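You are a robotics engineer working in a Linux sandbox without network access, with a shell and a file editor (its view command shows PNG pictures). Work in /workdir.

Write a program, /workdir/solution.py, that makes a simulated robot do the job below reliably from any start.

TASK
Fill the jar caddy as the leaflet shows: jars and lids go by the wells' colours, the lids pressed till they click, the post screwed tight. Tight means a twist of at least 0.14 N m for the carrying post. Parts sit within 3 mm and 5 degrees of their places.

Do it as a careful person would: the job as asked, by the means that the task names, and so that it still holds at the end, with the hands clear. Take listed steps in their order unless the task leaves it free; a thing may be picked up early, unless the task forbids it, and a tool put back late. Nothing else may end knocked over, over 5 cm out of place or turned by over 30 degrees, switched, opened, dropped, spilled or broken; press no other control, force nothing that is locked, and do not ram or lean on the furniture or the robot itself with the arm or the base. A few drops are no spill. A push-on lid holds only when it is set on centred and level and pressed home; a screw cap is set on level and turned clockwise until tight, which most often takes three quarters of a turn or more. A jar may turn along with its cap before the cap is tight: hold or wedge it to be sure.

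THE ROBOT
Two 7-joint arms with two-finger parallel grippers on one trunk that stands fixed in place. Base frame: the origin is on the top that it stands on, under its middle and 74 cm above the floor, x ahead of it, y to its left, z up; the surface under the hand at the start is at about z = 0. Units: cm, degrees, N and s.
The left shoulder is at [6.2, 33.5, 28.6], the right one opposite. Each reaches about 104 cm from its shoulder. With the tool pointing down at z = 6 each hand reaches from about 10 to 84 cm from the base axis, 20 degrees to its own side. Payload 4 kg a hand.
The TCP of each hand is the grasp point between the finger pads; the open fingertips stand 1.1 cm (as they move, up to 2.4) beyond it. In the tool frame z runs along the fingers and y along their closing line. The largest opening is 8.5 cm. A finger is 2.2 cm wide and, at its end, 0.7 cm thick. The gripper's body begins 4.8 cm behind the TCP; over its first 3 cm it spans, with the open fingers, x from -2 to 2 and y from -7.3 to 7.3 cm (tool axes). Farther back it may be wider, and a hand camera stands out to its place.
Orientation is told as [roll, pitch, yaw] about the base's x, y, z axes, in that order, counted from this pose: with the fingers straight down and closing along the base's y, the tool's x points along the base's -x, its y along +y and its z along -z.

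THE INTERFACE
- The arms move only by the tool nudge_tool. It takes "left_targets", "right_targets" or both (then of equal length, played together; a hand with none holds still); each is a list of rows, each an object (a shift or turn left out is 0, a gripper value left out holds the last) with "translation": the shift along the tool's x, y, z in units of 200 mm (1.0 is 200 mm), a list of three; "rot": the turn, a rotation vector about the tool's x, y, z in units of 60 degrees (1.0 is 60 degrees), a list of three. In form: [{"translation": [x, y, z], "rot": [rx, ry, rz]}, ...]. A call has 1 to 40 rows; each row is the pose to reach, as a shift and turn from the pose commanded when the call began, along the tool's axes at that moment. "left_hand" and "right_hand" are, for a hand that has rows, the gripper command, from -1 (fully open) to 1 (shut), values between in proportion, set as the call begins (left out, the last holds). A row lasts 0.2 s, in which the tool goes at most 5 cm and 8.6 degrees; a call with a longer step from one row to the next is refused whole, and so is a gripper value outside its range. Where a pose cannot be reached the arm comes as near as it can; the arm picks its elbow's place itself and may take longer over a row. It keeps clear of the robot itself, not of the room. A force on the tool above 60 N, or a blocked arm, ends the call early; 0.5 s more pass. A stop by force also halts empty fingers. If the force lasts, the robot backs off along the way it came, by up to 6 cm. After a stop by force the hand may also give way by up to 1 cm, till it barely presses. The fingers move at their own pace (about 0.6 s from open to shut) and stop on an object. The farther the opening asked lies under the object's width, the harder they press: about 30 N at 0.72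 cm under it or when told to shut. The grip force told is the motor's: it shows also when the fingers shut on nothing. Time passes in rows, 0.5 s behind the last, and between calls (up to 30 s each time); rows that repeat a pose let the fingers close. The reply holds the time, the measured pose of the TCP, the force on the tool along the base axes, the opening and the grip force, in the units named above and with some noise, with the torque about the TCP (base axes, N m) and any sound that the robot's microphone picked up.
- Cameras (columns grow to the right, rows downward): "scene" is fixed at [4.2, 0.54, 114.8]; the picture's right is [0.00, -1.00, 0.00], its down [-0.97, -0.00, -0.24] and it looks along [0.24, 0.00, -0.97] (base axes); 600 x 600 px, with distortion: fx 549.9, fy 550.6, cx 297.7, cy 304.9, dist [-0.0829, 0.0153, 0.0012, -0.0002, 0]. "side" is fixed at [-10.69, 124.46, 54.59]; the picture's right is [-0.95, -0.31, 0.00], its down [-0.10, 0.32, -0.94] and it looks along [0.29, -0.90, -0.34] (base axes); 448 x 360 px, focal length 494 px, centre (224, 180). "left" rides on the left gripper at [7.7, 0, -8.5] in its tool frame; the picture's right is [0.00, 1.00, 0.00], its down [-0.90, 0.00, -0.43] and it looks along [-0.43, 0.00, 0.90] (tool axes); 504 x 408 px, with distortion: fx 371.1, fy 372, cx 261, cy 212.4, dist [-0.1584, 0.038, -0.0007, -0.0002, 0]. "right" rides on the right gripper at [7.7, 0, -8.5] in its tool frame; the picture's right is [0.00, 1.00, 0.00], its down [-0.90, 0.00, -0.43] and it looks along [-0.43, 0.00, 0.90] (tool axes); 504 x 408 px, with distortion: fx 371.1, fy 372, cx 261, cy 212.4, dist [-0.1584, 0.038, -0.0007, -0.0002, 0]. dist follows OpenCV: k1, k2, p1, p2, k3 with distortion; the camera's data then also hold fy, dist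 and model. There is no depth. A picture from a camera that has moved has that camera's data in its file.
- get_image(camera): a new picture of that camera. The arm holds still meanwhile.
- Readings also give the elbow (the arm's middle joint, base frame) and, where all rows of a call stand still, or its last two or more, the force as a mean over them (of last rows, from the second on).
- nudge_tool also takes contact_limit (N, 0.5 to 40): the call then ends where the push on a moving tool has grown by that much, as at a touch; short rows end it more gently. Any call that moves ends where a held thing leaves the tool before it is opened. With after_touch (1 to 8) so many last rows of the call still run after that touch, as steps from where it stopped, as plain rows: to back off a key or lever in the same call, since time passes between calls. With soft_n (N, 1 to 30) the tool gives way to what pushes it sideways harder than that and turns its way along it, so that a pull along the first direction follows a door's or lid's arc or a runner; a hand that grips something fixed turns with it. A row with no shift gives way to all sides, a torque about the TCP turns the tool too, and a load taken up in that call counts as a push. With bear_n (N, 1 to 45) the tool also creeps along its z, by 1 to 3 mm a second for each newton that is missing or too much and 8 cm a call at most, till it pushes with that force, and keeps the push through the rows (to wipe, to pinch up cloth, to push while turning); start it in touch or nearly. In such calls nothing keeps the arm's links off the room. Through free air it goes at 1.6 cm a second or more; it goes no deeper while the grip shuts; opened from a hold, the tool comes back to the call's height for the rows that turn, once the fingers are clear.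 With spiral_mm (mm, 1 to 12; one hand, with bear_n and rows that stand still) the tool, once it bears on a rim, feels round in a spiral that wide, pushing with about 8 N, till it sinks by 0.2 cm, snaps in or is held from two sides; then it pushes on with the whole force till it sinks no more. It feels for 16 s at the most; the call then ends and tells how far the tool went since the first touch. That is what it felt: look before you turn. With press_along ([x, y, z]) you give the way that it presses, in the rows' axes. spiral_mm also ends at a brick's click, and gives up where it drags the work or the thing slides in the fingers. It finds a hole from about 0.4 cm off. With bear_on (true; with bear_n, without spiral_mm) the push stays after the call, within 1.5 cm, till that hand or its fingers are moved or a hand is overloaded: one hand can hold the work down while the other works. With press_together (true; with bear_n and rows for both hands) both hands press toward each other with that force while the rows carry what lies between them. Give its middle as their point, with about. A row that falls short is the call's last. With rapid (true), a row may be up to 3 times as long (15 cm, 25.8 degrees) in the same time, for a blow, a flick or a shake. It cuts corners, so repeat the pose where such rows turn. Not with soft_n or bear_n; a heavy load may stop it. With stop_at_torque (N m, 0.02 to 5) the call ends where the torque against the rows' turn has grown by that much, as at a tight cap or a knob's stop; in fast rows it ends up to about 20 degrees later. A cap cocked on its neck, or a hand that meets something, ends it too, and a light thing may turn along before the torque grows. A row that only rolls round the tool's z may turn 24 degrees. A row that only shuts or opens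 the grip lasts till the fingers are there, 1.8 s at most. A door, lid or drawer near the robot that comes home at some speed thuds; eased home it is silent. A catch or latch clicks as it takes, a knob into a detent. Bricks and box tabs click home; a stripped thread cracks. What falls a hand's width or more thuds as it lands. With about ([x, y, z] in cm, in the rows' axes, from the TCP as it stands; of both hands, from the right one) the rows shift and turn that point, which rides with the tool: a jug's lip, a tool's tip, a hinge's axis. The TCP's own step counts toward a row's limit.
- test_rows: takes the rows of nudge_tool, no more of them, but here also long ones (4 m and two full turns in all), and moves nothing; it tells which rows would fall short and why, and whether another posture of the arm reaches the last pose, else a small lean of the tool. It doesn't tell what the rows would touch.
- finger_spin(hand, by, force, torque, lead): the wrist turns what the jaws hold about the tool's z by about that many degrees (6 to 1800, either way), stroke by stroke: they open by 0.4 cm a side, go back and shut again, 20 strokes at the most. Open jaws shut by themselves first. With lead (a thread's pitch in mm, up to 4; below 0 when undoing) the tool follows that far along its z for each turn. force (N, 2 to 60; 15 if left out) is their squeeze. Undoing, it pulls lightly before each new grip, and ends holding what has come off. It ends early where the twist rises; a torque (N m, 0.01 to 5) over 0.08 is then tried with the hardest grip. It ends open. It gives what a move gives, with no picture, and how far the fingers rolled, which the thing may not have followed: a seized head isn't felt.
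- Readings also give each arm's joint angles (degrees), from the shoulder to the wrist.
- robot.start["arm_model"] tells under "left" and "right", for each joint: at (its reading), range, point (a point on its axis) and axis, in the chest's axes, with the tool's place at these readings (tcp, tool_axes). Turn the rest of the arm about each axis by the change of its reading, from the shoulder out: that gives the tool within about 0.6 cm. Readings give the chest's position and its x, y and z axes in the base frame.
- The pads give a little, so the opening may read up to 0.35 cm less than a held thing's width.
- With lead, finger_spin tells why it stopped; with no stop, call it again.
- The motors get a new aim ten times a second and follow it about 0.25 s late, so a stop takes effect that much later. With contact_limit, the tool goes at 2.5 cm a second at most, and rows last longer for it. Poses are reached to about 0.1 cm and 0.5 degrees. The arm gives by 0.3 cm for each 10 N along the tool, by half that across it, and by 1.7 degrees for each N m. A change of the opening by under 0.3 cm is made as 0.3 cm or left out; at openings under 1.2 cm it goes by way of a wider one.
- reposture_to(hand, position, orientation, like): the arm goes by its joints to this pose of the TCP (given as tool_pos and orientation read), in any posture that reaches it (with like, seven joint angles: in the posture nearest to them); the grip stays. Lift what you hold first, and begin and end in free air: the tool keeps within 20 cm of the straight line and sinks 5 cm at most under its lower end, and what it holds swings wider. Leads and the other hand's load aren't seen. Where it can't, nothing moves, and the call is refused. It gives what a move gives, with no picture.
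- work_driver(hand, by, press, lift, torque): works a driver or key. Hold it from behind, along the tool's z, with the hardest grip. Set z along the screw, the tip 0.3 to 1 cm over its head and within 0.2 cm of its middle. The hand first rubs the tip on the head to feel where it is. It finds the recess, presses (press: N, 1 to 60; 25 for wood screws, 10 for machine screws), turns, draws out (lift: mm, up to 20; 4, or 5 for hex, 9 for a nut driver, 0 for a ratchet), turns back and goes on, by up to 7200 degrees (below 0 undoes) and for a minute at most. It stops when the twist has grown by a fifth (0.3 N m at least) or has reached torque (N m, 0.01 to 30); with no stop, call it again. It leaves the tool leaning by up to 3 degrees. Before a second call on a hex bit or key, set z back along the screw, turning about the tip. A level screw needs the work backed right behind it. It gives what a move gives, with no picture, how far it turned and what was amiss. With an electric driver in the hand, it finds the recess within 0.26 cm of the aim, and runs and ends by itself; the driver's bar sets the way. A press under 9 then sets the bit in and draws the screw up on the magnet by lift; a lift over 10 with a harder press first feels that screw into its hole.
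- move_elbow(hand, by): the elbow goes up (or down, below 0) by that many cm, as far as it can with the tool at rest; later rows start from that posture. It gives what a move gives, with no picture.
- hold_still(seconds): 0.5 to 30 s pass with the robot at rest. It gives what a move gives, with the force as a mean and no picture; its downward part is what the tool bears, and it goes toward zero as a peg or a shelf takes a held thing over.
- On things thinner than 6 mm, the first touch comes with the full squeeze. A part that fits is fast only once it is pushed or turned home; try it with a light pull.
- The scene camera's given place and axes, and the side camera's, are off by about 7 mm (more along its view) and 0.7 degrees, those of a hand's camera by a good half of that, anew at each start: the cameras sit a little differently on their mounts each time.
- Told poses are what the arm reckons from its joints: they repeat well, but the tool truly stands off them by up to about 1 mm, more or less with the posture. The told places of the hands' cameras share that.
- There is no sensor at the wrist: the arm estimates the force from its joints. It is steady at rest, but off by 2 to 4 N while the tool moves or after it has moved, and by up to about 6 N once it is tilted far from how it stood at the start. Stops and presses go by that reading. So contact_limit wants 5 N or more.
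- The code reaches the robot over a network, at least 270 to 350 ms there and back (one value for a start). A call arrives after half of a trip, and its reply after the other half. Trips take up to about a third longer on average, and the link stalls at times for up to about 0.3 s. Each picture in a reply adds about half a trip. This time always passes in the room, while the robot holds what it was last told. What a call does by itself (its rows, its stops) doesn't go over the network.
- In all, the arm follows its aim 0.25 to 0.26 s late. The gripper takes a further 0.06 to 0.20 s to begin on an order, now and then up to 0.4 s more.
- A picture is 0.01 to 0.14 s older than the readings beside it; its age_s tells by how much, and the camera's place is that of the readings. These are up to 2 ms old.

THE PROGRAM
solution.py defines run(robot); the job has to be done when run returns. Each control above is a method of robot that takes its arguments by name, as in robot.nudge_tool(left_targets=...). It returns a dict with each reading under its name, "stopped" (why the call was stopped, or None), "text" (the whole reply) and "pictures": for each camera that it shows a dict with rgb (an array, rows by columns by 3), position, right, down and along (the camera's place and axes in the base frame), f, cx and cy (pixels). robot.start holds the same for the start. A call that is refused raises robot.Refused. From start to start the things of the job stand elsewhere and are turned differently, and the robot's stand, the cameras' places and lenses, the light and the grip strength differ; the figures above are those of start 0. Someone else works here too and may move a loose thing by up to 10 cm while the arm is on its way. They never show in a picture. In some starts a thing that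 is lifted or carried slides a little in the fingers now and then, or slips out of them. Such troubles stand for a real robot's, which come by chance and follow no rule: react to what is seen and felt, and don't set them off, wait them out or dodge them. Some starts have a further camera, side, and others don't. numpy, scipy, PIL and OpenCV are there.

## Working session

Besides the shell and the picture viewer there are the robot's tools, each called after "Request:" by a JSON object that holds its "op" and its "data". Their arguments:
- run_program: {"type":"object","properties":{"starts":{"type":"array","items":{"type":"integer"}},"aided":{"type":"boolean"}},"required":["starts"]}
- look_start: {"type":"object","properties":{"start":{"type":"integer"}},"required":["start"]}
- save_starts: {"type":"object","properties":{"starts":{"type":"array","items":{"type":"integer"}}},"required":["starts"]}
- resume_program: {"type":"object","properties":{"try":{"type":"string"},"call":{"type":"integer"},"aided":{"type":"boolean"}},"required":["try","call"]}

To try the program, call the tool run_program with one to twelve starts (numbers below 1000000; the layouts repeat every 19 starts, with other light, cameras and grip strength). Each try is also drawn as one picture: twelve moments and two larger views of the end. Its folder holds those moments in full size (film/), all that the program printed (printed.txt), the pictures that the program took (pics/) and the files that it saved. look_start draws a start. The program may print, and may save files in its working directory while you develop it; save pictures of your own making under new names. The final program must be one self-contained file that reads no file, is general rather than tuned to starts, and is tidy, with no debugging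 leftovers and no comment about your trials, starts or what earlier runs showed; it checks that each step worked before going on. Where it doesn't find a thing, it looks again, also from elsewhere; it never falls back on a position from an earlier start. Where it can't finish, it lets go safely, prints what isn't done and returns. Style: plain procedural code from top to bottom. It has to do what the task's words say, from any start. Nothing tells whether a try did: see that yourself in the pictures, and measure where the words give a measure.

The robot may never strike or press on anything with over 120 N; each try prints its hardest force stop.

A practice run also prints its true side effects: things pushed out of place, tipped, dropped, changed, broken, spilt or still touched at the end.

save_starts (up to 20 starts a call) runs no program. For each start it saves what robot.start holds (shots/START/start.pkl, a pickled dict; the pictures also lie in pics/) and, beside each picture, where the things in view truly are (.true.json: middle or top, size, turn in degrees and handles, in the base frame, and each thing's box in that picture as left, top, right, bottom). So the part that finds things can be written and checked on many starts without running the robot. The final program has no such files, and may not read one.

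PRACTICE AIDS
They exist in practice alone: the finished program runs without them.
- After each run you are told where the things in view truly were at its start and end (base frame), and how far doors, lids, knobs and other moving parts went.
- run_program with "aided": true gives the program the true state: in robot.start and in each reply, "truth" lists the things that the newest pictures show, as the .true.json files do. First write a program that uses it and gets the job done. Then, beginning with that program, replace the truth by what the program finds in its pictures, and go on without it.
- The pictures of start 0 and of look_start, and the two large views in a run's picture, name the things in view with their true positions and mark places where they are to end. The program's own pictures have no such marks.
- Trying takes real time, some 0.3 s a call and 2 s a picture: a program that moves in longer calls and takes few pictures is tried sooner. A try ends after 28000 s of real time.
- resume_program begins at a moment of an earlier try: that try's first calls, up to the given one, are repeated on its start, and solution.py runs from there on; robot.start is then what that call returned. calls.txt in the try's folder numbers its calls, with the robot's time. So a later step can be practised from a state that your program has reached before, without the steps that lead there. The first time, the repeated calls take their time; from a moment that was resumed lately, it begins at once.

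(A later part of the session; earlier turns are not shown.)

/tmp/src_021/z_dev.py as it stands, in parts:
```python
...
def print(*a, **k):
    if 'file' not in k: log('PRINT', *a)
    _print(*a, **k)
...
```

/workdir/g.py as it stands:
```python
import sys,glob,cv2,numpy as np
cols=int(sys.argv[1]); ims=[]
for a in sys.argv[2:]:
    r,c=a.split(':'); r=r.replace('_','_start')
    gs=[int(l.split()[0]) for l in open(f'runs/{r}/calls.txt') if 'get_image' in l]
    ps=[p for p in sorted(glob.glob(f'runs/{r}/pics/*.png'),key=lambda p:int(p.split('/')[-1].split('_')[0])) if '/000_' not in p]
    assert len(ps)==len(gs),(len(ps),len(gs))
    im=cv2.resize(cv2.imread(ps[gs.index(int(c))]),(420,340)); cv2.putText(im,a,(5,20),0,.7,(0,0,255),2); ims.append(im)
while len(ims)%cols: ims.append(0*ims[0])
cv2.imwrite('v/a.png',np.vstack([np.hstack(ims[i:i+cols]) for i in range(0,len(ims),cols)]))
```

```bash
cd /workdir && python g.py 3 024_277781:83 024_277781:90 024_277781:93 024_999001:69 024_999001:76 024_999001:90 024_999001:97 024_999001:100 024_999001:107 && echo ok
```

```text
ok
```

View /workdir/v/a.png

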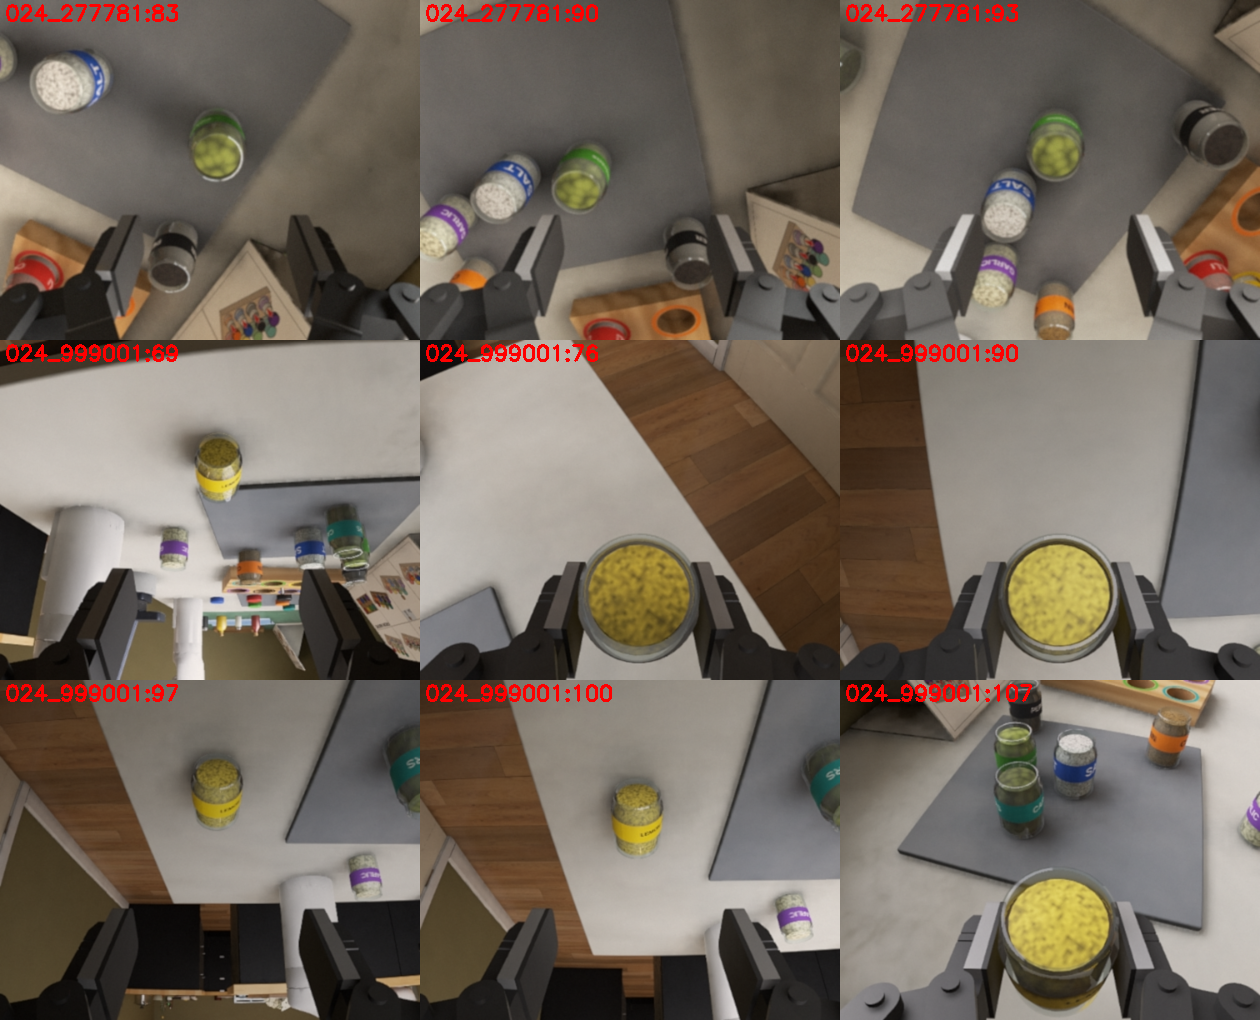

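Request:
{"op": "run_program", "data": {"starts": [20417,71108,91234,150006,33333,48120,60,61,62,63,64,65]}}

```text
start 20417: the program ran to its end; ended at 4440 s after 1635 calls; force stops 1, the hardest at 60 N; side effects: none; picture: runs/025_start20417/film.png
truly, at the start (base frame, cm): jar caddy middle [38.9, 7.6, 2.3], turned 69.0 degrees; caper jar middle [34.5, 49.4, 3.8], turned 42.0 degrees; pistachio jar middle [48.9, 39.6, 3.8], turned -171.0 degrees; lemon zest jar middle [23.7, 49.8, 3.8], turned -2.0 degrees; chilli jar middle [39.6, 29.4, 3.8], turned -168.0 degrees; garlic jar middle [23.9, 41.4, 3.8], turned -71.0 degrees; pepper jar middle [46.8, 31.0, 3.8], turned 7.0 degrees; salt jar middle [42.4, 39.7, 3.8], turned -150.0 degrees; cumin jar middle [19.1, 29.3, 3.0], turned -162.0 degrees; teal lid middle [39.1, -34.5, 1.6], turned -119.0 degrees; green lid middle [24.8, -35.1, 1.5], turned 135.0 degrees; yellow lid middle [49.4, -24.0, 1.6], turned 20.0 degrees; red lid middle [21.9, -9.2, 1.2], turned -106.0 degrees; purple lid middle [46.4, -16.5, 1.6], turned 75.0 degrees; black lid middle [32.1, -13.0, 1.6], turned -40.0 degrees; blue lid middle [11.8, -21.4, 0.8], turned -69.0 degrees
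truly, at the end (base frame, cm): jar caddy middle [42.9, 14.0, 2.7], turned 103.0 degrees; caper jar middle [40.9, 3.7, 4.4], turned -21.0 degrees; pistachio jar middle [39.5, 9.9, 4.6], turned 159.0 degrees; lemon zest jar middle [38.1, 16.1, 4.8], turned -102.0 degrees; chilli jar middle [36.8, 22.4, 5.0], turned 161.0 degrees; garlic jar middle [48.9, 5.5, 4.4], turned -7.0 degrees; pepper jar middle [47.5, 11.7, 4.6], turned 25.0 degrees; salt jar middle [46.2, 17.9, 4.8], turned -137.0 degrees; cumin jar middle [44.8, 24.1, 5.1], turned -36.0 degrees; teal lid middle [41.0, 3.6, 7.2], turned -16.0 degrees; green lid middle [39.5, 9.8, 7.4], turned -175.0 degrees; yellow lid middle [38.1, 16.0, 7.6], turned 55.0 degrees; red lid middle [36.8, 22.3, 7.8], turned -111.0 degrees; purple lid middle [48.9, 5.4, 7.2], turned 120.0 degrees; black lid middle [47.5, 11.6, 7.4], turned -6.0 degrees; blue lid middle [46.2, 17.8, 7.6], turned 132.0 degrees
the fingers didn't get hold of the orange lid
the post slipped out
there is no way to take the post
the caddy wasn't found again
the caddy wasn't found again
the caddy wasn't found again
the caddy wasn't found again
the caddy wasn't found again
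the caddy wasn't found again
the caddy wasn't found again
the caddy wasn't found again
the post slipped out
the fingers met something on the way to the post
the yellow lid stands askew, out of reach
the fingers didn't get hold of the post
the fingers didn't get hold of the post
the fingers didn't get hold of the post
the fingers didn't get hold of the post
the fingers didn't get hold of the post
the fingers didn't get hold of the post
the fingers didn't get hold of the post
the fingers didn't get hold of the post
the fingers didn't get hold of the post
the fingers didn't get hold of the post
the fingers didn't get hold of the post
the fingers didn't get hold of the post
the orange lid stands askew, out of reach
the fingers didn't get hold of the post
the fingers didn't get hold of the post
the fingers didn't get hold of the post
the fingers didn't get hold of the post
the fingers didn't get hold of the post
the fingers didn't get hold of the post
the fingers didn't get hold of the post
the fingers didn't get hold of the post
the fingers didn't get hold of the post
the fingers didn't get hold of the post
the fingers didn't get hold of the post
the fingers didn't get hold of the post
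there is no way to take the post
the caddy wasn't found again
the caddy wasn't found again
the fingers didn't get hold of the post
the fingers didn't get hold of the post
the fingers didn't get hold of the post
the fingers didn't get hold of the post
the fingers didn't get hold of the post
the fingers didn't get hold of the post
the fingers didn't get hold of the post
the fingers didn't get hold of the post
the fingers didn't get hold of the post
Not done: post

start 71108: the program ran to its end; ended at 1371 s after 500 calls; force stops 0; side effects: none; picture: runs/025_start71108/film.png
truly, at the start (base frame, cm): jar caddy middle [35.8, 8.9, 2.3], turned 16.0 degrees; caper jar middle [42.0, 45.0, 3.8], turned -176.0 degrees; pistachio jar middle [47.8, 39.3, 3.8], turned -42.0 degrees; lemon zest jar middle [16.3, 40.3, 2.1], turned -97.0 degrees; chilli jar middle [37.1, 25.5, 3.8], turned 104.0 degrees; garlic jar middle [23.5, 39.4, 3.8], turned 122.0 degrees; pepper jar middle [46.1, 30.9, 3.8], turned 78.0 degrees; salt jar middle [34.9, 37.2, 3.8], turned -102.0 degrees; cumin jar middle [22.2, 31.1, 3.8], turned -160.0 degrees; teal lid middle [36.6, -32.0, 1.6], turned 86.0 degrees; green lid middle [26.4, -34.7, 1.6], turned -131.0 degrees; yellow lid middle [46.1, -24.2, 1.6], turned 86.0 degrees; red lid middle [23.5, -9.9, 1.3], turned 20.0 degrees; purple lid middle [46.9, -12.4, 1.6], turned 28.0 degrees; black lid middle [37.7, -11.6, 1.6], turned -152.0 degrees; blue lid middle [22.6, -24.5, 1.5], turned 100.0 degrees
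truly, at the end (base frame, cm): jar caddy middle [35.8, 8.9, 2.3], turned 16.0 degrees; caper jar middle [25.5, 10.1, 4.3], turned 125.0 degrees; pistachio jar middle [31.6, 11.9, 4.3], turned -102.0 degrees; lemon zest jar middle [37.7, 13.7, 4.3], turned -125.0 degrees; chilli jar middle [43.9, 15.5, 4.3], turned 89.0 degrees; garlic jar middle [27.8, 2.3, 4.3], turned -43.0 degrees; pepper jar middle [33.9, 4.2, 4.3], turned -54.0 degrees; salt jar middle [40.1, 5.9, 4.3], turned 168.0 degrees; cumin jar middle [46.2, 7.8, 4.3], turned 50.0 degrees; teal lid middle [25.5, 10.1, 7.1], turned 175.0 degrees; green lid middle [31.6, 11.9, 7.1], turned -41.0 degrees; yellow lid middle [37.7, 13.7, 7.1], turned 162.0 degrees; red lid middle [43.9, 15.5, 7.1], turned 57.0 degrees; purple lid middle [27.8, 2.3, 7.1], turned 58.0 degrees; black lid middle [33.9, 4.2, 7.1], turned -137.0 degrees; blue lid middle [40.1, 5.9, 7.1], turned 149.0 degrees
the black jar slipped out
The caddy is filled.

start 91234: the program ran to its end; ended at 1293 s after 503 calls; force stops 0; side effects: none; picture: runs/025_start91234/film.png
truly, at the start (base frame, cm): jar caddy middle [39.8, -11.1, 2.3], turned -88.0 degrees; caper jar middle [37.6, 22.3, 3.8], turned -61.0 degrees; pistachio jar middle [42.1, 15.1, 3.8], turned -86.0 degrees; lemon zest jar middle [25.7, 17.8, 3.8], turned 150.0 degrees; chilli jar middle [37.0, 8.7, 3.8], turned -90.0 degrees; garlic jar middle [10.7, 6.7, 3.0], turned 116.0 degrees; pepper jar middle [43.7, 7.0, 3.8], turned 61.0 degrees; salt jar middle [34.3, 14.5, 3.8], turned 167.0 degrees; cumin jar middle [17.0, 7.2, 2.1], turned 89.0 degrees; teal lid middle [38.8, -48.7, 1.6], turned -42.0 degrees; green lid middle [22.1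, -47.1, 1.6], turned -84.0 degrees; yellow lid middle [47.1, -38.7, 1.6], turned -14.0 degrees; red lid middle [22.0, -29.4, 1.6], turned 22.0 degrees; purple lid middle [46.9, -31.4, 1.6], turned -68.0 degrees; black lid middle [35.2, -32.3, 1.6], turned 85.0 degrees; blue lid middle [14.7, -41.5, 0.8], turned 138.0 degrees
truly, at the end (base frame, cm): jar caddy middle [39.8, -11.1, 2.3], turned -89.0 degrees; caper jar middle [43.7, -1.4, 4.3], turned -90.0 degrees; pistachio jar middle [43.8, -7.8, 4.3], turned -147.0 degrees; lemon zest jar middle [44.0, -14.1, 4.3], turned 105.0 degrees; chilli jar middle [44.2, -20.6, 4.3], turned 111.0 degrees; garlic jar middle [35.5, -1.6, 4.3], turned -18.0 degrees; pepper jar middle [35.6, -8.0, 4.3], turned 60.0 degrees; salt jar middle [35.8, -14.3, 4.3], turned 93.0 degrees; cumin jar middle [36.0, -20.8, 4.3], turned -47.0 degrees; teal lid middle [43.7, -1.4, 7.1], turned 18.0 degrees; green lid middle [43.8, -7.8, 7.1], turned -22.0 degrees; yellow lid middle [44.0, -14.1, 7.1], turned -13.0 degrees; red lid middle [44.2, -20.6, 7.1], turned 53.0 degrees; purple lid middle [35.5, -1.6, 7.1], turned -23.0 degrees; black lid middle [35.6, -8.0, 7.1], turned 100.0 degrees; blue lid middle [35.8, -14.3, 7.1], turned -132.0 degrees
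the red jar can't be put there as it is held
The caddy is filled.

start 150006: the program ran to its end; ended at 1109 s after 406 calls; force stops 0; side effects: none; picture: runs/025_start150006/film.png
truly, at the start (base frame, cm): jar caddy middle [40.1, 5.7, 2.3], turned 89.0 degrees; caper jar middle [38.1, 55.6, 2.1], turned 179.0 degrees; pistachio jar middle [46.1, 36.8, 3.8], turned -91.0 degrees; lemon zest jar middle [24.4, 46.0, 3.8], turned -170.0 degrees; chilli jar middle [34.7, 24.2, 3.8], turned 94.0 degrees; garlic jar middle [26.4, 34.1, 3.8], turned -81.0 degrees; pepper jar middle [47.7, 25.2, 3.8], turned -77.0 degrees; salt jar middle [34.5, 36.2, 3.8], turned 106.0 degrees; cumin jar middle [24.5, 26.4, 3.8], turned -138.0 degrees; teal lid middle [32.6, -34.6, 1.6], turned 87.0 degrees; green lid middle [13.4, -22.9, 0.8], turned -17.0 degrees; yellow lid middle [46.5, -20.5, 1.6], turned 46.0 degrees; red lid middle [22.4, -15.0, 1.4], turned -58.0 degrees; purple lid middle [47.1, -12.5, 1.6], turned -146.0 degrees; black lid middle [38.5, -14.4, 1.6], turned 23.0 degrees; blue lid middle [28.0, -22.2, 1.6], turned 90.0 degrees
truly, at the end (base frame, cm): jar caddy middle [40.1, 5.6, 2.3], turned 89.0 degrees; caper jar middle [35.9, -3.9, 4.3], turned 174.0 degrees; pistachio jar middle [36.0, 2.5, 4.3], turned -136.0 degrees; lemon zest jar middle [36.2, 8.9, 4.3], turned -110.0 degrees; chilli jar middle [36.3, 15.3, 4.3], turned 78.0 degrees; garlic jar middle [44.1, -4.1, 4.3], turned 163.0 degrees; pepper jar middle [44.2, 2.3, 4.3], turned -120.0 degrees; salt jar middle [44.4, 8.7, 4.3], turned 78.0 degrees; cumin jar middle [44.5, 15.1, 4.3], turned -152.0 degrees; teal lid middle [35.9, -3.9, 7.1], turned 102.0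 degrees; green lid middle [36.0, 2.5, 7.1], turned -77.0 degrees; yellow lid middle [36.2, 8.9, 7.1], turned 58.0 degrees; red lid middle [36.3, 15.3, 7.1], turned -70.0 degrees; purple lid middle [44.1, -4.1, 7.1], turned -131.0 degrees; black lid middle [44.2, 2.3, 7.1], turned 53.0 degrees; blue lid middle [44.4, 8.7, 7.1], turned 121.0 degrees
The caddy is filled.

start 33333: the program ran to its end; ended at 1148 s after 428 calls; force stops 0; side effects: none; picture: runs/025_start33333/film.png
truly, at the start (base frame, cm): jar caddy middle [37.7, 2.9, 2.3], turned -92.0 degrees; caper jar middle [34.7, 40.7, 3.8], turned -13.0 degrees; pistachio jar middle [48.6, 29.6, 3.8], turned -72.0 degrees; lemon zest jar middle [15.4, 41.1, 3.0], turned 157.0 degrees; chilli jar middle [37.0, 23.7, 3.8], turned -90.0 degrees; garlic jar middle [23.8, 33.4, 3.8], turned -122.0 degrees; pepper jar middle [42.7, 23.1, 3.8], turned -85.0 degrees; salt jar middle [37.0, 32.2, 3.8], turned -90.0 degrees; cumin jar middle [27.4, 20.8, 3.8], turned -37.0 degrees; teal lid middle [34.4, -40.3, 1.4], turned 176.0 degrees; green lid middle [19.6, -34.0, 1.3], turned -138.0 degrees; yellow lid middle [47.2, -27.8, 1.6], turned 42.0 degrees; red lid middle [24.3, -13.9, 1.6], turned 70.0 degrees; purple lid middle [40.0, -22.0, 1.6], turned -163.0 degrees; black lid middle [35.9, -14.8, 1.6], turned -85.0 degrees; blue lid middle [20.3, -25.1, 1.3], turned 56.0 degrees
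truly, at the end (base frame, cm): jar caddy middle [37.7, 2.9, 2.3], turned -92.0 degrees; caper jar middle [42.2, 12.4, 4.3], turned -59.0 degrees; pistachio jar middle [41.9, 5.9, 4.3], turned -73.0 degrees; lemon zest jar middle [41.7, -0.6, 4.3], turned -174.0 degrees; chilli jar middle [41.4, -7.0, 4.3], turned -61.0 degrees; garlic jar middle [33.9, 12.7, 4.3], turned -78.0 degrees; pepper jar middle [33.8, 6.3, 4.3], turned -99.0 degrees; salt jar middle [33.5, -0.1, 4.3], turned -119.0 degrees; cumin jar middle [33.3, -6.5, 4.3], turned 38.0 degrees; teal lid middle [42.2, 12.4, 7.1], turned -88.0 degrees; green lid middle [41.9, 5.9, 7.1], turned 98.0 degrees; yellow lid middle [41.7, -0.6, 7.1], turned 41.0 degrees; red lid middle [41.4, -7.0, 7.1], turned 85.0 degrees; purple lid middle [33.9, 12.7, 7.1], turned -119.0 degrees; black lid middle [33.8, 6.3, 7.1], turned -70.0 degrees; blue lid middle [33.5, -0.1, 7.1], turned 97.0 degrees
The caddy is filled.

start 48120: the program ran to its end; ended at 1275 s after 460 calls; force stops 0; side effects: none; picture: runs/025_start48120/film.png
truly, at the start (base frame, cm): jar caddy middle [32.2, 9.0, 2.3], turned -9.0 degrees; caper jar middle [29.0, 51.2, 3.8], turned 10.0 degrees; pistachio jar middle [40.7, 41.3, 3.8], turned -2.0 degrees; lemon zest jar middle [8.3, 43.4, 3.0], turned 69.0 degrees; chilli jar middle [32.0, 33.7, 3.8], turned -90.0 degrees; garlic jar middle [23.0, 42.2, 3.8], turned -90.0 degrees; pepper jar middle [42.7, 23.2, 2.1], turned -174.0 degrees; salt jar middle [29.3, 42.8, 3.8], turned -89.0 degrees; cumin jar middle [20.3, 32.8, 3.8], turned 131.0 degrees; teal lid middle [32.2, -26.1, 1.6], turned 92.0 degrees; green lid middle [16.9, -28.6, 1.3], turned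 12.0 degrees; yellow lid middle [40.9, -17.3, 1.6], turned 92.0 degrees; red lid middle [21.2, -5.4, 1.6], turned 172.0 degrees; purple lid middle [43.2, -9.4, 1.6], turned 23.0 degrees; black lid middle [31.6, -9.1, 1.6], turned 92.0 degrees; blue lid middle [22.9, -17.9, 1.6], turned 92.0 degrees
truly, at the end (base frame, cm): jar caddy middle [32.2, 9.0, 2.3], turned -9.0 degrees; caper jar middle [23.4, 14.6, 4.3], turned -65.0 degrees; pistachio jar middle [29.8, 13.5, 4.3], turned -18.0 degrees; lemon zest jar middle [36.1, 12.5, 4.3], turned -156.0 degrees; chilli jar middle [42.4, 11.4, 4.3], turned -179.0 degrees; garlic jar middle [22.1, 6.6, 4.3], turned -149.0 degrees; pepper jar middle [28.4, 5.6, 4.3], turned 18.0 degrees; salt jar middle [34.7, 4.5, 4.3], turned -149.0 degrees; cumin jar middle [41.0, 3.5, 4.3], turned 86.0 degrees; teal lid middle [23.4, 14.6, 7.1], turned -73.0 degrees; green lid middle [29.8, 13.5, 7.1], turned -63.0 degrees; yellow lid middle [36.1, 12.5, 7.1], turned 122.0 degrees; red lid middle [42.4, 11.4, 7.1], turned -143.0 degrees; purple lid middle [22.1, 6.6, 7.1], turned 24.0 degrees; black lid middle [28.4, 5.6, 7.1], turned 112.0 degrees; blue lid middle [34.7, 4.5, 7.1], turned 122.0 degrees
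the fingers didn't get hold of the black jar
The caddy is filled.

start 60: the program ran to its end; ended at 1317 s after 493 calls; force stops 0; side effects: none; picture: runs/025_start60/film.png
truly, at the start (base frame, cm): jar caddy middle [37.0, 3.2, 2.3], turned -99.0 degrees; caper jar middle [40.4, 41.2, 3.8], turned -111.0 degrees; pistachio jar middle [46.1, 33.2, 3.8], turned -91.0 degrees; lemon zest jar middle [25.9, 40.1, 3.8], turned 57.0 degrees; chilli jar middle [37.7, 23.2, 3.8], turned -93.0 degrees; garlic jar middle [12.5, 20.2, 3.0], turned 105.0 degrees; pepper jar middle [47.3, 23.5, 3.8], turned -10.0 degrees; salt jar middle [33.2, 33.2, 3.8], turned 117.0 degrees; cumin jar middle [21.1, 15.6, 2.1], turned 163.0 degrees; teal lid middle [32.7, -40.6, 1.5], turned -138.0 degrees; green lid middle [21.1, -39.1, 1.2], turned 20.0 degrees; yellow lid middle [47.4, -26.1, 1.6], turned -32.0 degrees; red lid middle [19.4, -16.4, 0.8], turned -87.0 degrees; purple lid middle [43.5, -17.2, 1.6], turned -75.0 degrees; black lid middle [36.1, -15.4, 1.6], turned -92.0 degrees; blue lid middle [21.2, -30.1, 1.2], turned -60.0 degrees
truly, at the end (base frame, cm): jar caddy middle [37.1, 3.2, 2.3], turned -99.0 degrees; caper jar middle [42.7, 12.1, 4.3], turned -141.0 degrees; pistachio jar middle [41.7, 5.6, 4.3], turned -152.0 degrees; lemon zest jar middle [40.6, -0.7, 4.3], turned -66.0 degrees; chilli jar middle [39.6, -7.0, 4.3], turned -123.0 degrees; garlic jar middle [34.5, 13.4, 4.3], turned 59.0 degrees; pepper jar middle [33.6, 7.0, 4.3], turned -39.0 degrees; salt jar middle [32.5, 0.7, 4.3], turned 104.0 degrees; cumin jar middle [31.5, -5.6, 4.3], turned 99.0 degrees; teal lid middle [42.7, 12.1, 7.1], turned -56.0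 degrees; green lid middle [41.7, 5.6, 7.1], turned 72.0 degrees; yellow lid middle [40.6, -0.7, 7.1], turned -48.0 degrees; red lid middle [39.6, -7.0, 7.1], turned -116.0 degrees; purple lid middle [34.5, 13.4, 7.1], turned -45.0 degrees; black lid middle [33.6, 7.0, 7.1], turned -61.0 degrees; blue lid middle [32.5, 0.7, 7.1], turned 49.0 degrees
the fingers didn't get hold of the yellow jar
the orange jar slipped out
the post slipped out
The caddy is filled.

start 61: the program ran to its end; ended at 1159 s after 436 calls; force stops 0; side effects: none; picture: runs/025_start61/film.png
truly, at the start (base frame, cm): jar caddy middle [31.9, 2.5, 2.3], turned -75.0 degrees; caper jar middle [32.3, 38.1, 3.8], turned 95.0 degrees; pistachio jar middle [38.8, 30.9, 3.8], turned -162.0 degrees; lemon zest jar middle [22.9, 43.4, 3.8], turned 79.0 degrees; chilli jar middle [28.0, 21.4, 3.8], turned -83.0 degrees; garlic jar middle [4.1, 23.4, 3.0], turned -16.0 degrees; pepper jar middle [41.0, 23.7, 3.8], turned -90.0 degrees; salt jar middle [30.3, 30.8, 3.8], turned 23.0 degrees; cumin jar middle [18.7, 22.2, 3.8], turned 176.0 degrees; teal lid middle [31.9, -38.2, 1.6], turned 33.0 degrees; green lid middle [17.1, -39.1, 1.4], turned -44.0 degrees; yellow lid middle [40.9, -28.6, 1.6], turned 87.0 degrees; red lid middle [16.6, -22.0, 1.3], turned 11.0 degrees; purple lid middle [42.1, -18.8, 1.6], turned -108.0 degrees; black lid middle [33.3, -21.3, 1.6], turned -6.0 degrees; blue lid middle [22.9, -27.8, 1.6], turned 87.0 degrees
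truly, at the end (base frame, cm): jar caddy middle [31.9, 2.5, 2.3], turned -75.0 degrees; caper jar middle [33.5, 12.9, 4.3], turned 46.0 degrees; pistachio jar middle [35.1, 6.7, 4.3], turned 168.0 degrees; lemon zest jar middle [36.7, 0.4, 4.3], turned 139.0 degrees; chilli jar middle [38.3, -5.7, 4.3], turned 7.0 degrees; garlic jar middle [25.5, 10.9, 4.3], turned 89.0 degrees; pepper jar middle [27.1, 4.6, 4.3], turned -121.0 degrees; salt jar middle [28.8, -1.5, 4.3], turned -37.0 degrees; cumin jar middle [30.4, -7.7, 4.3], turned 147.0 degrees; teal lid middle [33.5, 12.9, 7.1], turned 33.0 degrees; green lid middle [35.1, 6.7, 7.1], turned -105.0 degrees; yellow lid middle [36.7, 0.4, 7.1], turned 102.0 degrees; red lid middle [38.3, -5.7, 7.1], turned 116.0 degrees; purple lid middle [25.5, 10.9, 7.1], turned -63.0 degrees; black lid middle [27.1, 4.6, 7.1], turned 54.0 degrees; blue lid middle [28.8, -1.5, 7.1], turned -2.0 degrees
the fingers didn't get hold of the teal jar
there is no free way
The caddy is filled.

start 62: the program ran to its end; ended at 1251 s after 454 calls; force stops 0; side effects: none; picture: runs/025_start62/film.png
truly, at the start (base frame, cm): jar caddy middle [34.5, 4.4, 2.3], turned -14.0 degrees; caper jar middle [42.0, 41.7, 3.8], turned -108.0 degrees; pistachio jar middle [49.5, 36.1, 3.8], turned 172.0 degrees; lemon zest jar middle [24.4, 43.5, 3.8], turned -49.0 degrees; chilli jar middle [36.5, 21.9, 3.8], turned -94.0 degrees; garlic jar middle [28.1, 31.0, 3.8], turned -94.0 degrees; pepper jar middle [46.7, 28.1, 3.8], turned 131.0 degrees; salt jar middle [39.3, 34.5, 3.8], turned 174.0 degrees; cumin jar middle [23.6, 22.6, 3.8], turned -71.0 degrees; teal lid middle [34.8, -36.4, 1.6], turned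 58.0 degrees; green lid middle [14.7, -27.9, 0.8], turned -35.0 degrees; yellow lid middle [49.0, -29.5, 1.6], turned -22.0 degrees; red lid middle [22.6, -20.4, 1.5], turned -147.0 degrees; purple lid middle [45.7, -15.4, 1.6], turned 56.0 degrees; black lid middle [32.8, -15.7, 1.6], turned -79.0 degrees; blue lid middle [28.0, -27.2, 1.6], turned 90.0 degrees
truly, at the end (base frame, cm): jar caddy middle [34.5, 4.4, 2.3], turned -14.0 degrees; caper jar middle [26.2, 10.8, 4.3], turned -168.0 degrees; pistachio jar middle [32.5, 9.2, 4.3], turned 81.0 degrees; lemon zest jar middle [38.7, 7.7, 4.3], turned 161.0 degrees; chilli jar middle [44.9, 6.1, 4.3], turned -110.0 degrees; garlic jar middle [24.3, 2.8, 4.3], turned -78.0 degrees; pepper jar middle [30.5, 1.3, 4.3], turned 85.0 degrees; salt jar middle [36.7, -0.3, 4.3], turned 115.0 degrees; cumin jar middle [42.9, -1.8, 4.3], turned -26.0 degrees; teal lid middle [26.2, 10.8, 7.1], turned 149.0 degrees; green lid middle [32.5, 9.2, 7.1], turned -126.0 degrees; yellow lid middle [38.7, 7.7, 7.1], turned 6.0 degrees; red lid middle [44.9, 6.1, 7.1], turned -178.0 degrees; purple lid middle [24.3, 2.8, 7.1], turned 86.0 degrees; black lid middle [30.5, 1.3, 7.1], turned -65.0 degrees; blue lid middle [36.7, -0.3, 7.1], turned 135.0 degrees
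the yellow lid slipped out
the fingers didn't get hold of the orange lid
The caddy is filled.

start 63: the program ran to its end; ended at 1158 s after 416 calls; force stops 0; side effects: none; picture: runs/025_start63/film.png
truly, at the start (base frame, cm): jar caddy middle [42.6, -2.4, 2.3], turned 80.0 degrees; caper jar middle [40.3, 37.8, 3.8], turned -55.0 degrees; pistachio jar middle [44.9, 25.6, 3.8], turned -36.0 degrees; lemon zest jar middle [27.9, 39.9, 3.8], turned 41.0 degrees; chilli jar middle [39.3, 18.5, 3.8], turned 0.0 degrees; garlic jar middle [15.2, 30.3, 3.0], turned -171.0 degrees; pepper jar middle [46.0, 18.7, 3.8], turned -90.0 degrees; salt jar middle [37.7, 29.1, 3.8], turned 5.0 degrees; cumin jar middle [23.4, 19.1, 3.8], turned -17.0 degrees; teal lid middle [35.7, -44.0, 1.6], turned 132.0 degrees; green lid middle [23.3, -42.9, 1.6], turned -165.0 degrees; yellow lid middle [46.0, -32.2, 1.6], turned 90.0 degrees; red lid middle [10.1, -20.1, 0.8], turned -32.0 degrees; purple lid middle [44.5, -25.4, 1.6], turned -179.0 degrees; black lid middle [37.6, -21.4, 1.6], turned 26.0 degrees; blue lid middle [26.2, -29.8, 1.6], turned -159.0 degrees
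truly, at the end (base frame, cm): jar caddy middle [42.6, -2.6, 2.3], turned 80.0 degrees; caper jar middle [37.0, -11.4, 4.3], turned -116.0 degrees; pistachio jar middle [38.1, -5.0, 4.3], turned -81.0 degrees; lemon zest jar middle [39.2, 1.3, 4.3], turned 117.0 degrees; chilli jar middle [40.3, 7.4, 4.3], turned 46.0 degrees; garlic jar middle [45.1, -12.8, 4.3], turned 39.0 degrees; pepper jar middle [46.2, -6.5, 4.3], turned -105.0 degrees; salt jar middle [47.3, -0.2, 4.3], turned -26.0 degrees; cumin jar middle [48.4, 6.1, 4.3], turned -61.0 degrees; teal lid middle [37.0, -11.4, 7.1], turned 177.0 degrees; green lid middle [38.1, -5.0, 7.1], turned -90.0 degrees; yellow lid middle [39.2, 1.3, 7.1], turned 166.0 degrees; red lid middle [40.3, 7.4, 7.1], turned 132.0 degrees; purple lid middle [45.1, -12.8, 7.1], turned -164.0 degrees; black lid middle [46.2, -6.5, 7.1], turned 41.0 degrees; blue lid middle [47.3, -0.2, 7.1], turned -80.0 degrees
The caddy is filled.

start 64: the program ran to its end; ended at 1347 s after 518 calls; force stops 0; side effects: none; picture: runs/025_start64/film.png
truly, at the start (base frame, cm): jar caddy middle [37.7, 2.9, 2.3], turned -92.0 degrees; caper jar middle [34.7, 40.7, 3.8], turned -13.0 degrees; pistachio jar middle [48.6, 29.6, 3.8], turned -72.0 degrees; lemon zest jar middle [15.4, 41.1, 3.0], turned 157.0 degrees; chilli jar middle [37.0, 23.7, 3.8], turned -90.0 degrees; garlic jar middle [23.8, 33.4, 3.8], turned -122.0 degrees; pepper jar middle [42.7, 23.1, 3.8], turned -85.0 degrees; salt jar middle [37.0, 32.2, 3.8], turned -90.0 degrees; cumin jar middle [27.4, 20.8, 3.8], turned -37.0 degrees; teal lid middle [34.4, -40.3, 1.4], turned 176.0 degrees; green lid middle [19.6, -34.0, 1.3], turned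 -138.0 degrees; yellow lid middle [47.2, -27.8, 1.6], turned 42.0 degrees; red lid middle [24.3, -13.9, 1.6], turned 70.0 degrees; purple lid middle [40.0, -22.0, 1.6], turned -163.0 degrees; black lid middle [35.9, -14.8, 1.6], turned -85.0 degrees; blue lid middle [20.3, -25.1, 1.3], turned 56.0 degrees
truly, at the end (base frame, cm): jar caddy middle [37.7, 2.9, 2.3], turned -92.0 degrees; caper jar middle [42.2, 12.4, 4.3], turned -43.0 degrees; pistachio jar middle [42.0, 5.9, 4.3], turned -151.0 degrees; lemon zest jar middle [41.7, -0.6, 4.3], turned -11.0 degrees; chilli jar middle [41.5, -6.9, 4.3], turned -60.0 degrees; garlic jar middle [34.0, 12.7, 4.3], turned 165.0 degrees; pepper jar middle [33.8, 6.3, 4.3], turned -100.0 degrees; salt jar middle [33.5, -0.1, 4.3], turned -135.0 degrees; cumin jar middle [33.3, -6.5, 4.3], turned -97.0 degrees; teal lid middle [42.2, 12.4, 7.1], turned -99.0 degrees; green lid middle [42.0, 5.9, 7.1], turned 110.0 degrees; yellow lid middle [41.7, -0.6, 7.1], turned 42.0 degrees; red lid middle [41.5, -6.9, 7.1], turned 87.0 degrees; purple lid middle [34.0, 12.7, 7.1], turned -118.0 degrees; black lid middle [33.8, 6.3, 7.1], turned -70.0 degrees; blue lid middle [33.5, -0.1, 7.1], turned 84.0 degrees
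the yellow jar slipped out
the yellow jar slipped out
the green jar slipped out
The caddy is filled.

start 65: the program crashed; ended at 1114 s after 462 calls; force stops 0; side effects: pc post is still touched; picture: runs/025_start65/film.png
truly, at the start (base frame, cm): jar caddy middle [36.4, -2.1, 2.3], turned 17.0 degrees; caper jar middle [35.8, 38.4, 3.8], turned 23.0 degrees; pistachio jar middle [46.8, 32.5, 3.8], turned -102.0 degrees; lemon zest jar middle [25.7, 34.2, 3.8], turned -145.0 degrees; chilli jar middle [38.9, 19.3, 3.8], turned -2.0 degrees; garlic jar middle [28.5, 27.5, 3.8], turned -89.0 degrees; pepper jar middle [42.1, 11.4, 2.1], turned -26.0 degrees; salt jar middle [38.8, 27.4, 3.8], turned -71.0 degrees; cumin jar middle [8.4, 16.1, 3.0], turned -16.0 degrees; teal lid middle [38.7, -42.1, 1.6], turned 150.0 degrees; green lid middle [16.1, -38.8, 0.8], turned -174.0 degrees; yellow lid middle [48.6, -29.7, 1.6], turned 146.0 degrees; red lid middle [27.5, -19.5, 1.6], turned -161.0 degrees; purple lid middle [47.5, -18.8, 1.6], turned 114.0 degrees; black lid middle [38.7, -23.3, 1.6], turned -150.0 degrees; blue lid middle [24.6, -30.7, 1.6], turned -136.0 degrees
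truly, at the end (base frame, cm): jar caddy middle [36.4, -2.1, 2.3], turned 17.0 degrees; caper jar middle [26.1, -1.0, 4.3], turned -53.0 degrees; pistachio jar middle [32.2, 0.9, 4.3], turned -177.0 degrees; lemon zest jar middle [38.3, 2.7, 4.3], turned 110.0 degrees; chilli jar middle [44.5, 4.6, 4.3], turned -17.0 degrees; garlic jar middle [28.5, -8.8, 4.3], turned -89.0 degrees; pepper jar middle [34.6, -6.9, 4.3], turned -163.0 degrees; salt jar middle [40.7, -5.1, 4.3], turned -86.0 degrees; cumin jar middle [46.8, -3.2, 4.3], turned -36.0 degrees; teal lid middle [26.1, -1.0, 7.1], turned -135.0 degrees; green lid middle [32.2, 0.9, 7.1], turned -146.0 degrees; yellow lid middle [38.3, 2.7, 7.1], turned -169.0 degrees; red lid middle [44.5, 4.6, 7.1], turned -176.0 degrees; purple lid middle [28.5, -8.8, 7.1], turned 143.0 degrees; black lid middle [34.6, -6.9, 7.1], turned -120.0 degrees; blue lid middle [40.7, -5.1, 7.1], turned -163.0 degrees
part(part, views, foot, axis, freedom)
                         ~~~~~~~~^^^^^^^^^^^^^^^^^^^^^^^^^^^^^^^^^^
  File "solution.py", line 627, in fit_part
    values = least_squares(lambda v: np.r_[soften(errors(v), max(.8, 6 * reach)), v], values, max_nfev=10).x
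             ~~~~~~~~~~~~~^^^^^^^^^^^^^^^^^^^^^^^^^^^^^^^^^^^^^^^^^^^^^^^^^^^^^^^^^^^^^^^^^^^^^^^^^^^^^^^^
    return func(*args, **kwargs)
    vector_fun = VectorFunction(
        fun_wrapped,
    ...<6 lines>...
        workers=workers
    )
    self._update_fun()
    ~~~~~~~~~~~~~~~~^^
    self.f = self.fun_wrapped(xp_copy(self.x))
             ~~~~~~~~~~~~~~~~^^^^^^^^^^^^^^^^^
    return np.atleast_1d(self.fun(x))
                         ~~~~~~~~^^^
    return self.f(x, *self.args, **self.kwargs)
           ~~~~~~^^^^^^^^^^^^^^^^^^^^^^^^^^^^^^
  File "solution.py", line 627, in <lambda>
    values = least_squares(lambda v: np.r_[soften(errors(v), max(.8, 6 * reach)), v], values, max_nfev=10).x
                                                  ~~~~~~^^^
  File "solution.py", line 623, in errors
    return np.concatenate([
           ~~~~~~~~~~~~~~^^
        dot(project(picture, moved(points, values)) - edge[1], edge[2]) / grain(picture, pivot)
        ^^^^^^^^^^^^^^^^^^^^^^^^^^^^^^^^^^^^^^^^^^^^^^^^^^^^^^^^^^^^^^^^^^^^^^^^^^^^^^^^^^^^^^^
        for (picture, _), points, edge in zip(views, fixed, edges)])
        ^^^^^^^^^^^^^^^^^^^^^^^^^^^^^^^^^^^^^^^^^^^^^^^^^^^^^^^^^^^^
ValueError: need at least one array to concatenate
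```

View /workdir/runs/025_start20417/film.png

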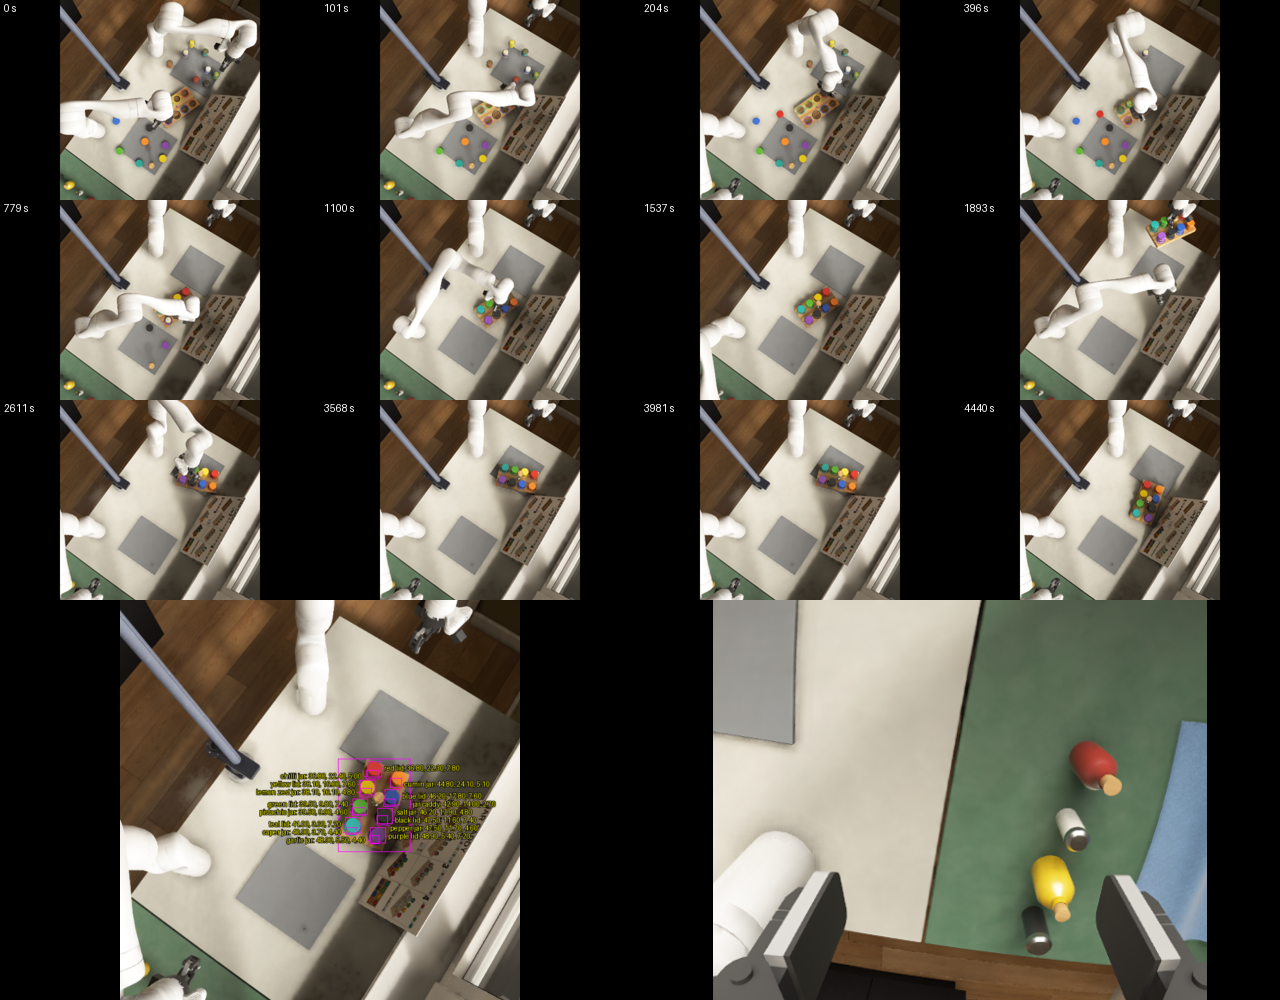

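```bash
cd /workdir && sed -n '404,413p' runs/025_start20417/calls.txt; python g.py 3 025_20417:405 025_20417:414 025_20417:418 025_20417:421 025_20417:552 025_20417:559 025_65:444 025_65:451 025_65:458 && cat > solution.py <<'E'
def run(robot):
    print(robot.start['text'][:900])
    for _ in range(3):
        r = robot.finger_spin(hand='right', by=1800, force=20, torque=.25, lead=1.25)
        print({k: v for k, v in r.items() if k.startswith('right') and 'joint' not in k or k in ('stopped', 'heard', 'time_s', 'fingers rolled')})
E
```

```text
404 962.5 s reposture_to
405 962.8 s get_image
406 965.1 s nudge_tool
407 969.2 s nudge_tool
408 1034.3 s finger_spin
409 1099.6 s finger_spin
410 1117.6 s finger_spin
411 1119.4 s nudge_tool
412 1126.4 s reposture_to
413 1131.4 s reposture_to
```

View /workdir/v/a.png

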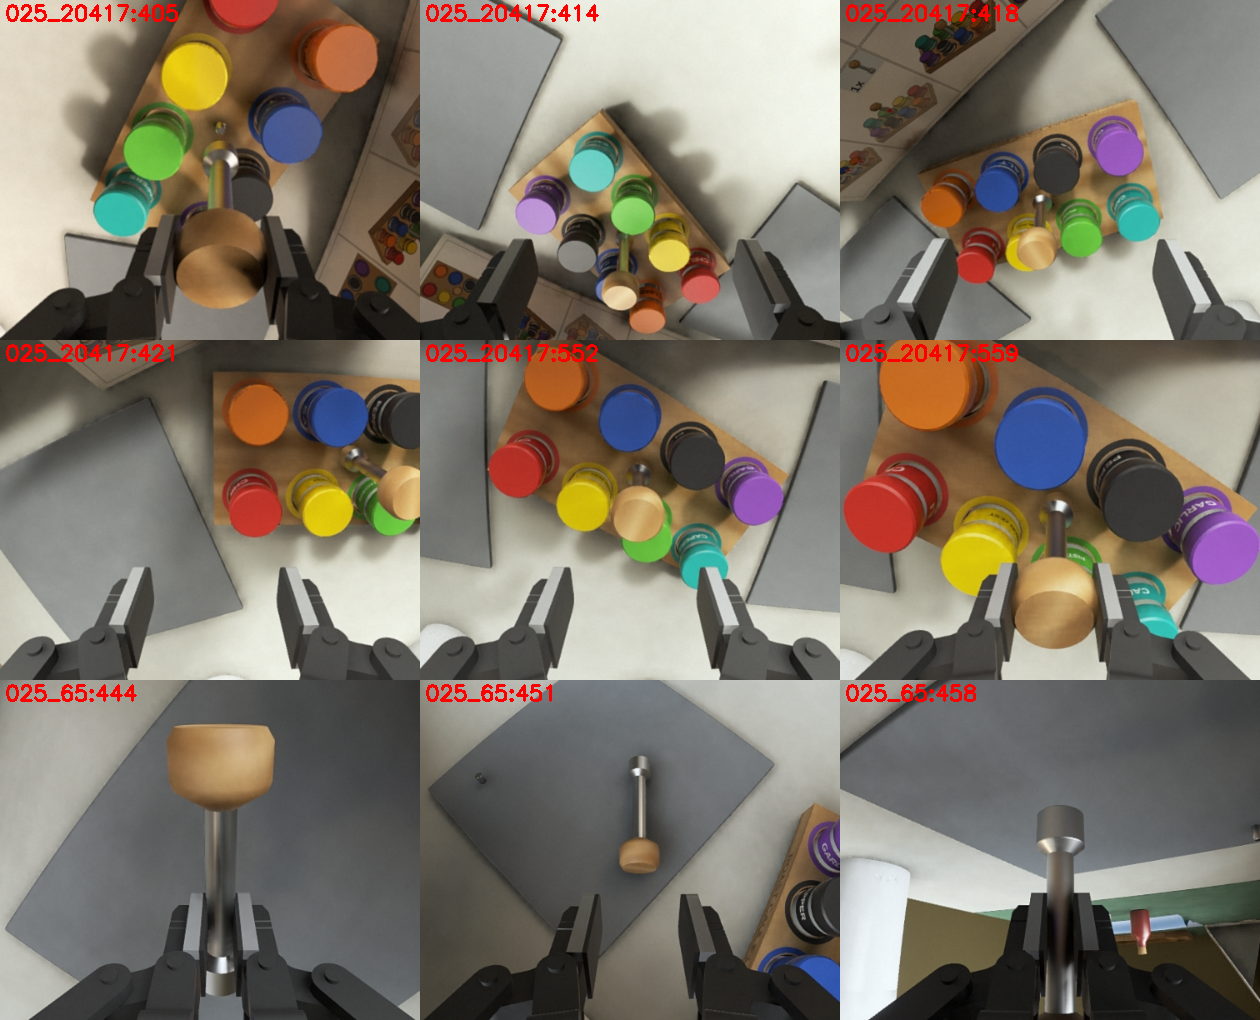

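Request:
{"op": "resume_program", "data": {"try": "025_start20417", "call": 407}}

```text
start 20417: the program ran to its end; ended at 1099 s after 3 calls; force stops 0; side effects: none; picture: runs/026_start20417/film.png
truly, at the start (base frame, cm): jar caddy middle [38.9, 7.6, 2.3], turned 69.0 degrees; caper jar middle [34.5, 49.4, 3.8], turned 42.0 degrees; pistachio jar middle [48.9, 39.6, 3.8], turned -171.0 degrees; lemon zest jar middle [23.7, 49.8, 3.8], turned -2.0 degrees; chilli jar middle [39.6, 29.4, 3.8], turned -168.0 degrees; garlic jar middle [23.9, 41.4, 3.8], turned -71.0 degrees; pepper jar middle [46.8, 31.0, 3.8], turned 7.0 degrees; salt jar middle [42.4, 39.7, 3.8], turned -150.0 degrees; cumin jar middle [19.1, 29.3, 3.0], turned -162.0 degrees; teal lid middle [39.1, -34.5, 1.6], turned -119.0 degrees; green lid middle [24.8, -35.1, 1.5], turned 135.0 degrees; yellow lid middle [49.4, -24.0, 1.6], turned 20.0 degrees; red lid middle [21.9, -9.2, 1.2], turned -106.0 degrees; purple lid middle [46.4, -16.5, 1.6], turned 75.0 degrees; black lid middle [32.1, -13.0, 1.6], turned -40.0 degrees; blue lid middle [11.8, -21.4, 0.8], turned -69.0 degrees
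truly, at the end (base frame, cm): jar caddy middle [38.9, 7.6, 2.3], turned 69.0 degrees; caper jar middle [31.7, 0.0, 4.3], turned -48.0 degrees; pistachio jar middle [34.0, 6.0, 4.3], turned 113.0 degrees; lemon zest jar middle [36.3, 12.0, 4.3], turned -138.0 degrees; chilli jar middle [38.5, 18.0, 4.3], turned 133.0 degrees; garlic jar middle [39.3, -2.8, 4.3], turned -41.0 degrees; pepper jar middle [41.7, 3.2, 4.3], turned -9.0 degrees; salt jar middle [43.9, 9.2, 4.3], turned -174.0 degrees; cumin jar middle [46.2, 15.2, 4.3], turned -72.0 degrees; teal lid middle [31.7, 0.0, 7.1], turned -43.0 degrees; green lid middle [34.0, 6.0, 7.1], turned 140.0 degrees; yellow lid middle [36.3, 12.0, 7.1], turned 20.0 degrees; red lid middle [38.5, 18.0, 7.1], turned -140.0 degrees; purple lid middle [39.3, -2.8, 7.1], turned 86.0 degrees; black lid middle [41.7, 3.2, 7.1], turned -40.0 degrees; blue lid middle [43.9, 9.2, 7.1], turned 95.0 degrees
time_s: 969.2
left_tool_pos: [29.99, 54.99, 31.98]
left_orientation: [0.0, 0.2, 169.7]
left_contact_force: [1.0, -2.8, 0.9]
left_ft_torque: [0.38, 0.06, -0.21]
left_grip_width: 8.52
left_finger_force: 0.0
left_joint angles: [-38.3, 2.6, 4.9, 101.6, -0.4, 75.7, 53.5]
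left_elbow: [7.2, 34.61, 70.59]
right_tool_pos: [38.87, 7.61, 14.46]
right_orientation: [-0.1, -0.3, -80.7]
right_contact_force: [-0.7, 1.8, 2.4]
right_ft_torque: [-0.26, -0.16, 0.04]
right_grip_width: 3.4
right_finger_force: 37.2
right_joint angles: [49.4, 37.7, -2.6, 84.1, 2.0, 58.6, 46.8]
right_elbow: [23.1, -13.8, 61.89]
right joints allow a turn about the tool's z of: [270.0, -170.0]
chest position: [-0.0, -0.0, 28.57]
chest axes: [[1.0, 0.0, 0.0], [0.0, 1.0, 0.0], [0.0, 0.0, 1.0]]
stopped in row 15 (right hand): the force on the tool changed by as much as was asked; the commanded pose now lies on the row's line, as far 
{'stopped': None, 'time_s': 1034.3, 'right_tool_pos': [38.92, 7.64, 14.13], 'right_orientation': [0.2, -0.5, 28.7], 'right_contact_force': [-0.1, 0.9, 1.2], 'right_mean force': [-0.1, 1.02, 1.35], 'right_ft_torque': [0.04, -0.08, 0.09], 'right_grip_width': 5.12, 'right_finger_force': 0.0, 'right_elbow': [13.19, -4.79, 58.9], 'fingers rolled': 970.0}
{'stopped': 'the twist at the wrist rose to the torque asked for', 'time_s': 1087.2, 'right_tool_pos': [38.84, 7.62, 14.03], 'right_orientation': [-1.0, 0.4, 156.7], 'right_contact_force': [1.8, 0.3, 0.8], 'right_mean force': [1.65, 0.29, 0.64], 'right_ft_torque': [0.08, 0.17, 0.04], 'right_grip_width': 5.16, 'right_finger_force': 0.0, 'right_elbow': [20.23, -11.8, 62.11], 'fingers rolled': 450.0}
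{'stopped': 'the twist at the wrist rose to the torque asked for', 'time_s': 1099.3, 'right_tool_pos': [38.82, 7.64, 14.04], 'right_orientation': [-0.6, 0.5, 150.2], 'right_contact_force': [1.5, 1.1, 2.7], 'right_mean force': [1.35, 1.06, 2.71], 'right_ft_torque': [-0.09, 0.1, 0.0], 'right_grip_width': 5.12, 'right_finger_force': 0.0, 'right_elbow': [19.8, -11.4, 61.9], 'fingers rolled': 2.0}
```

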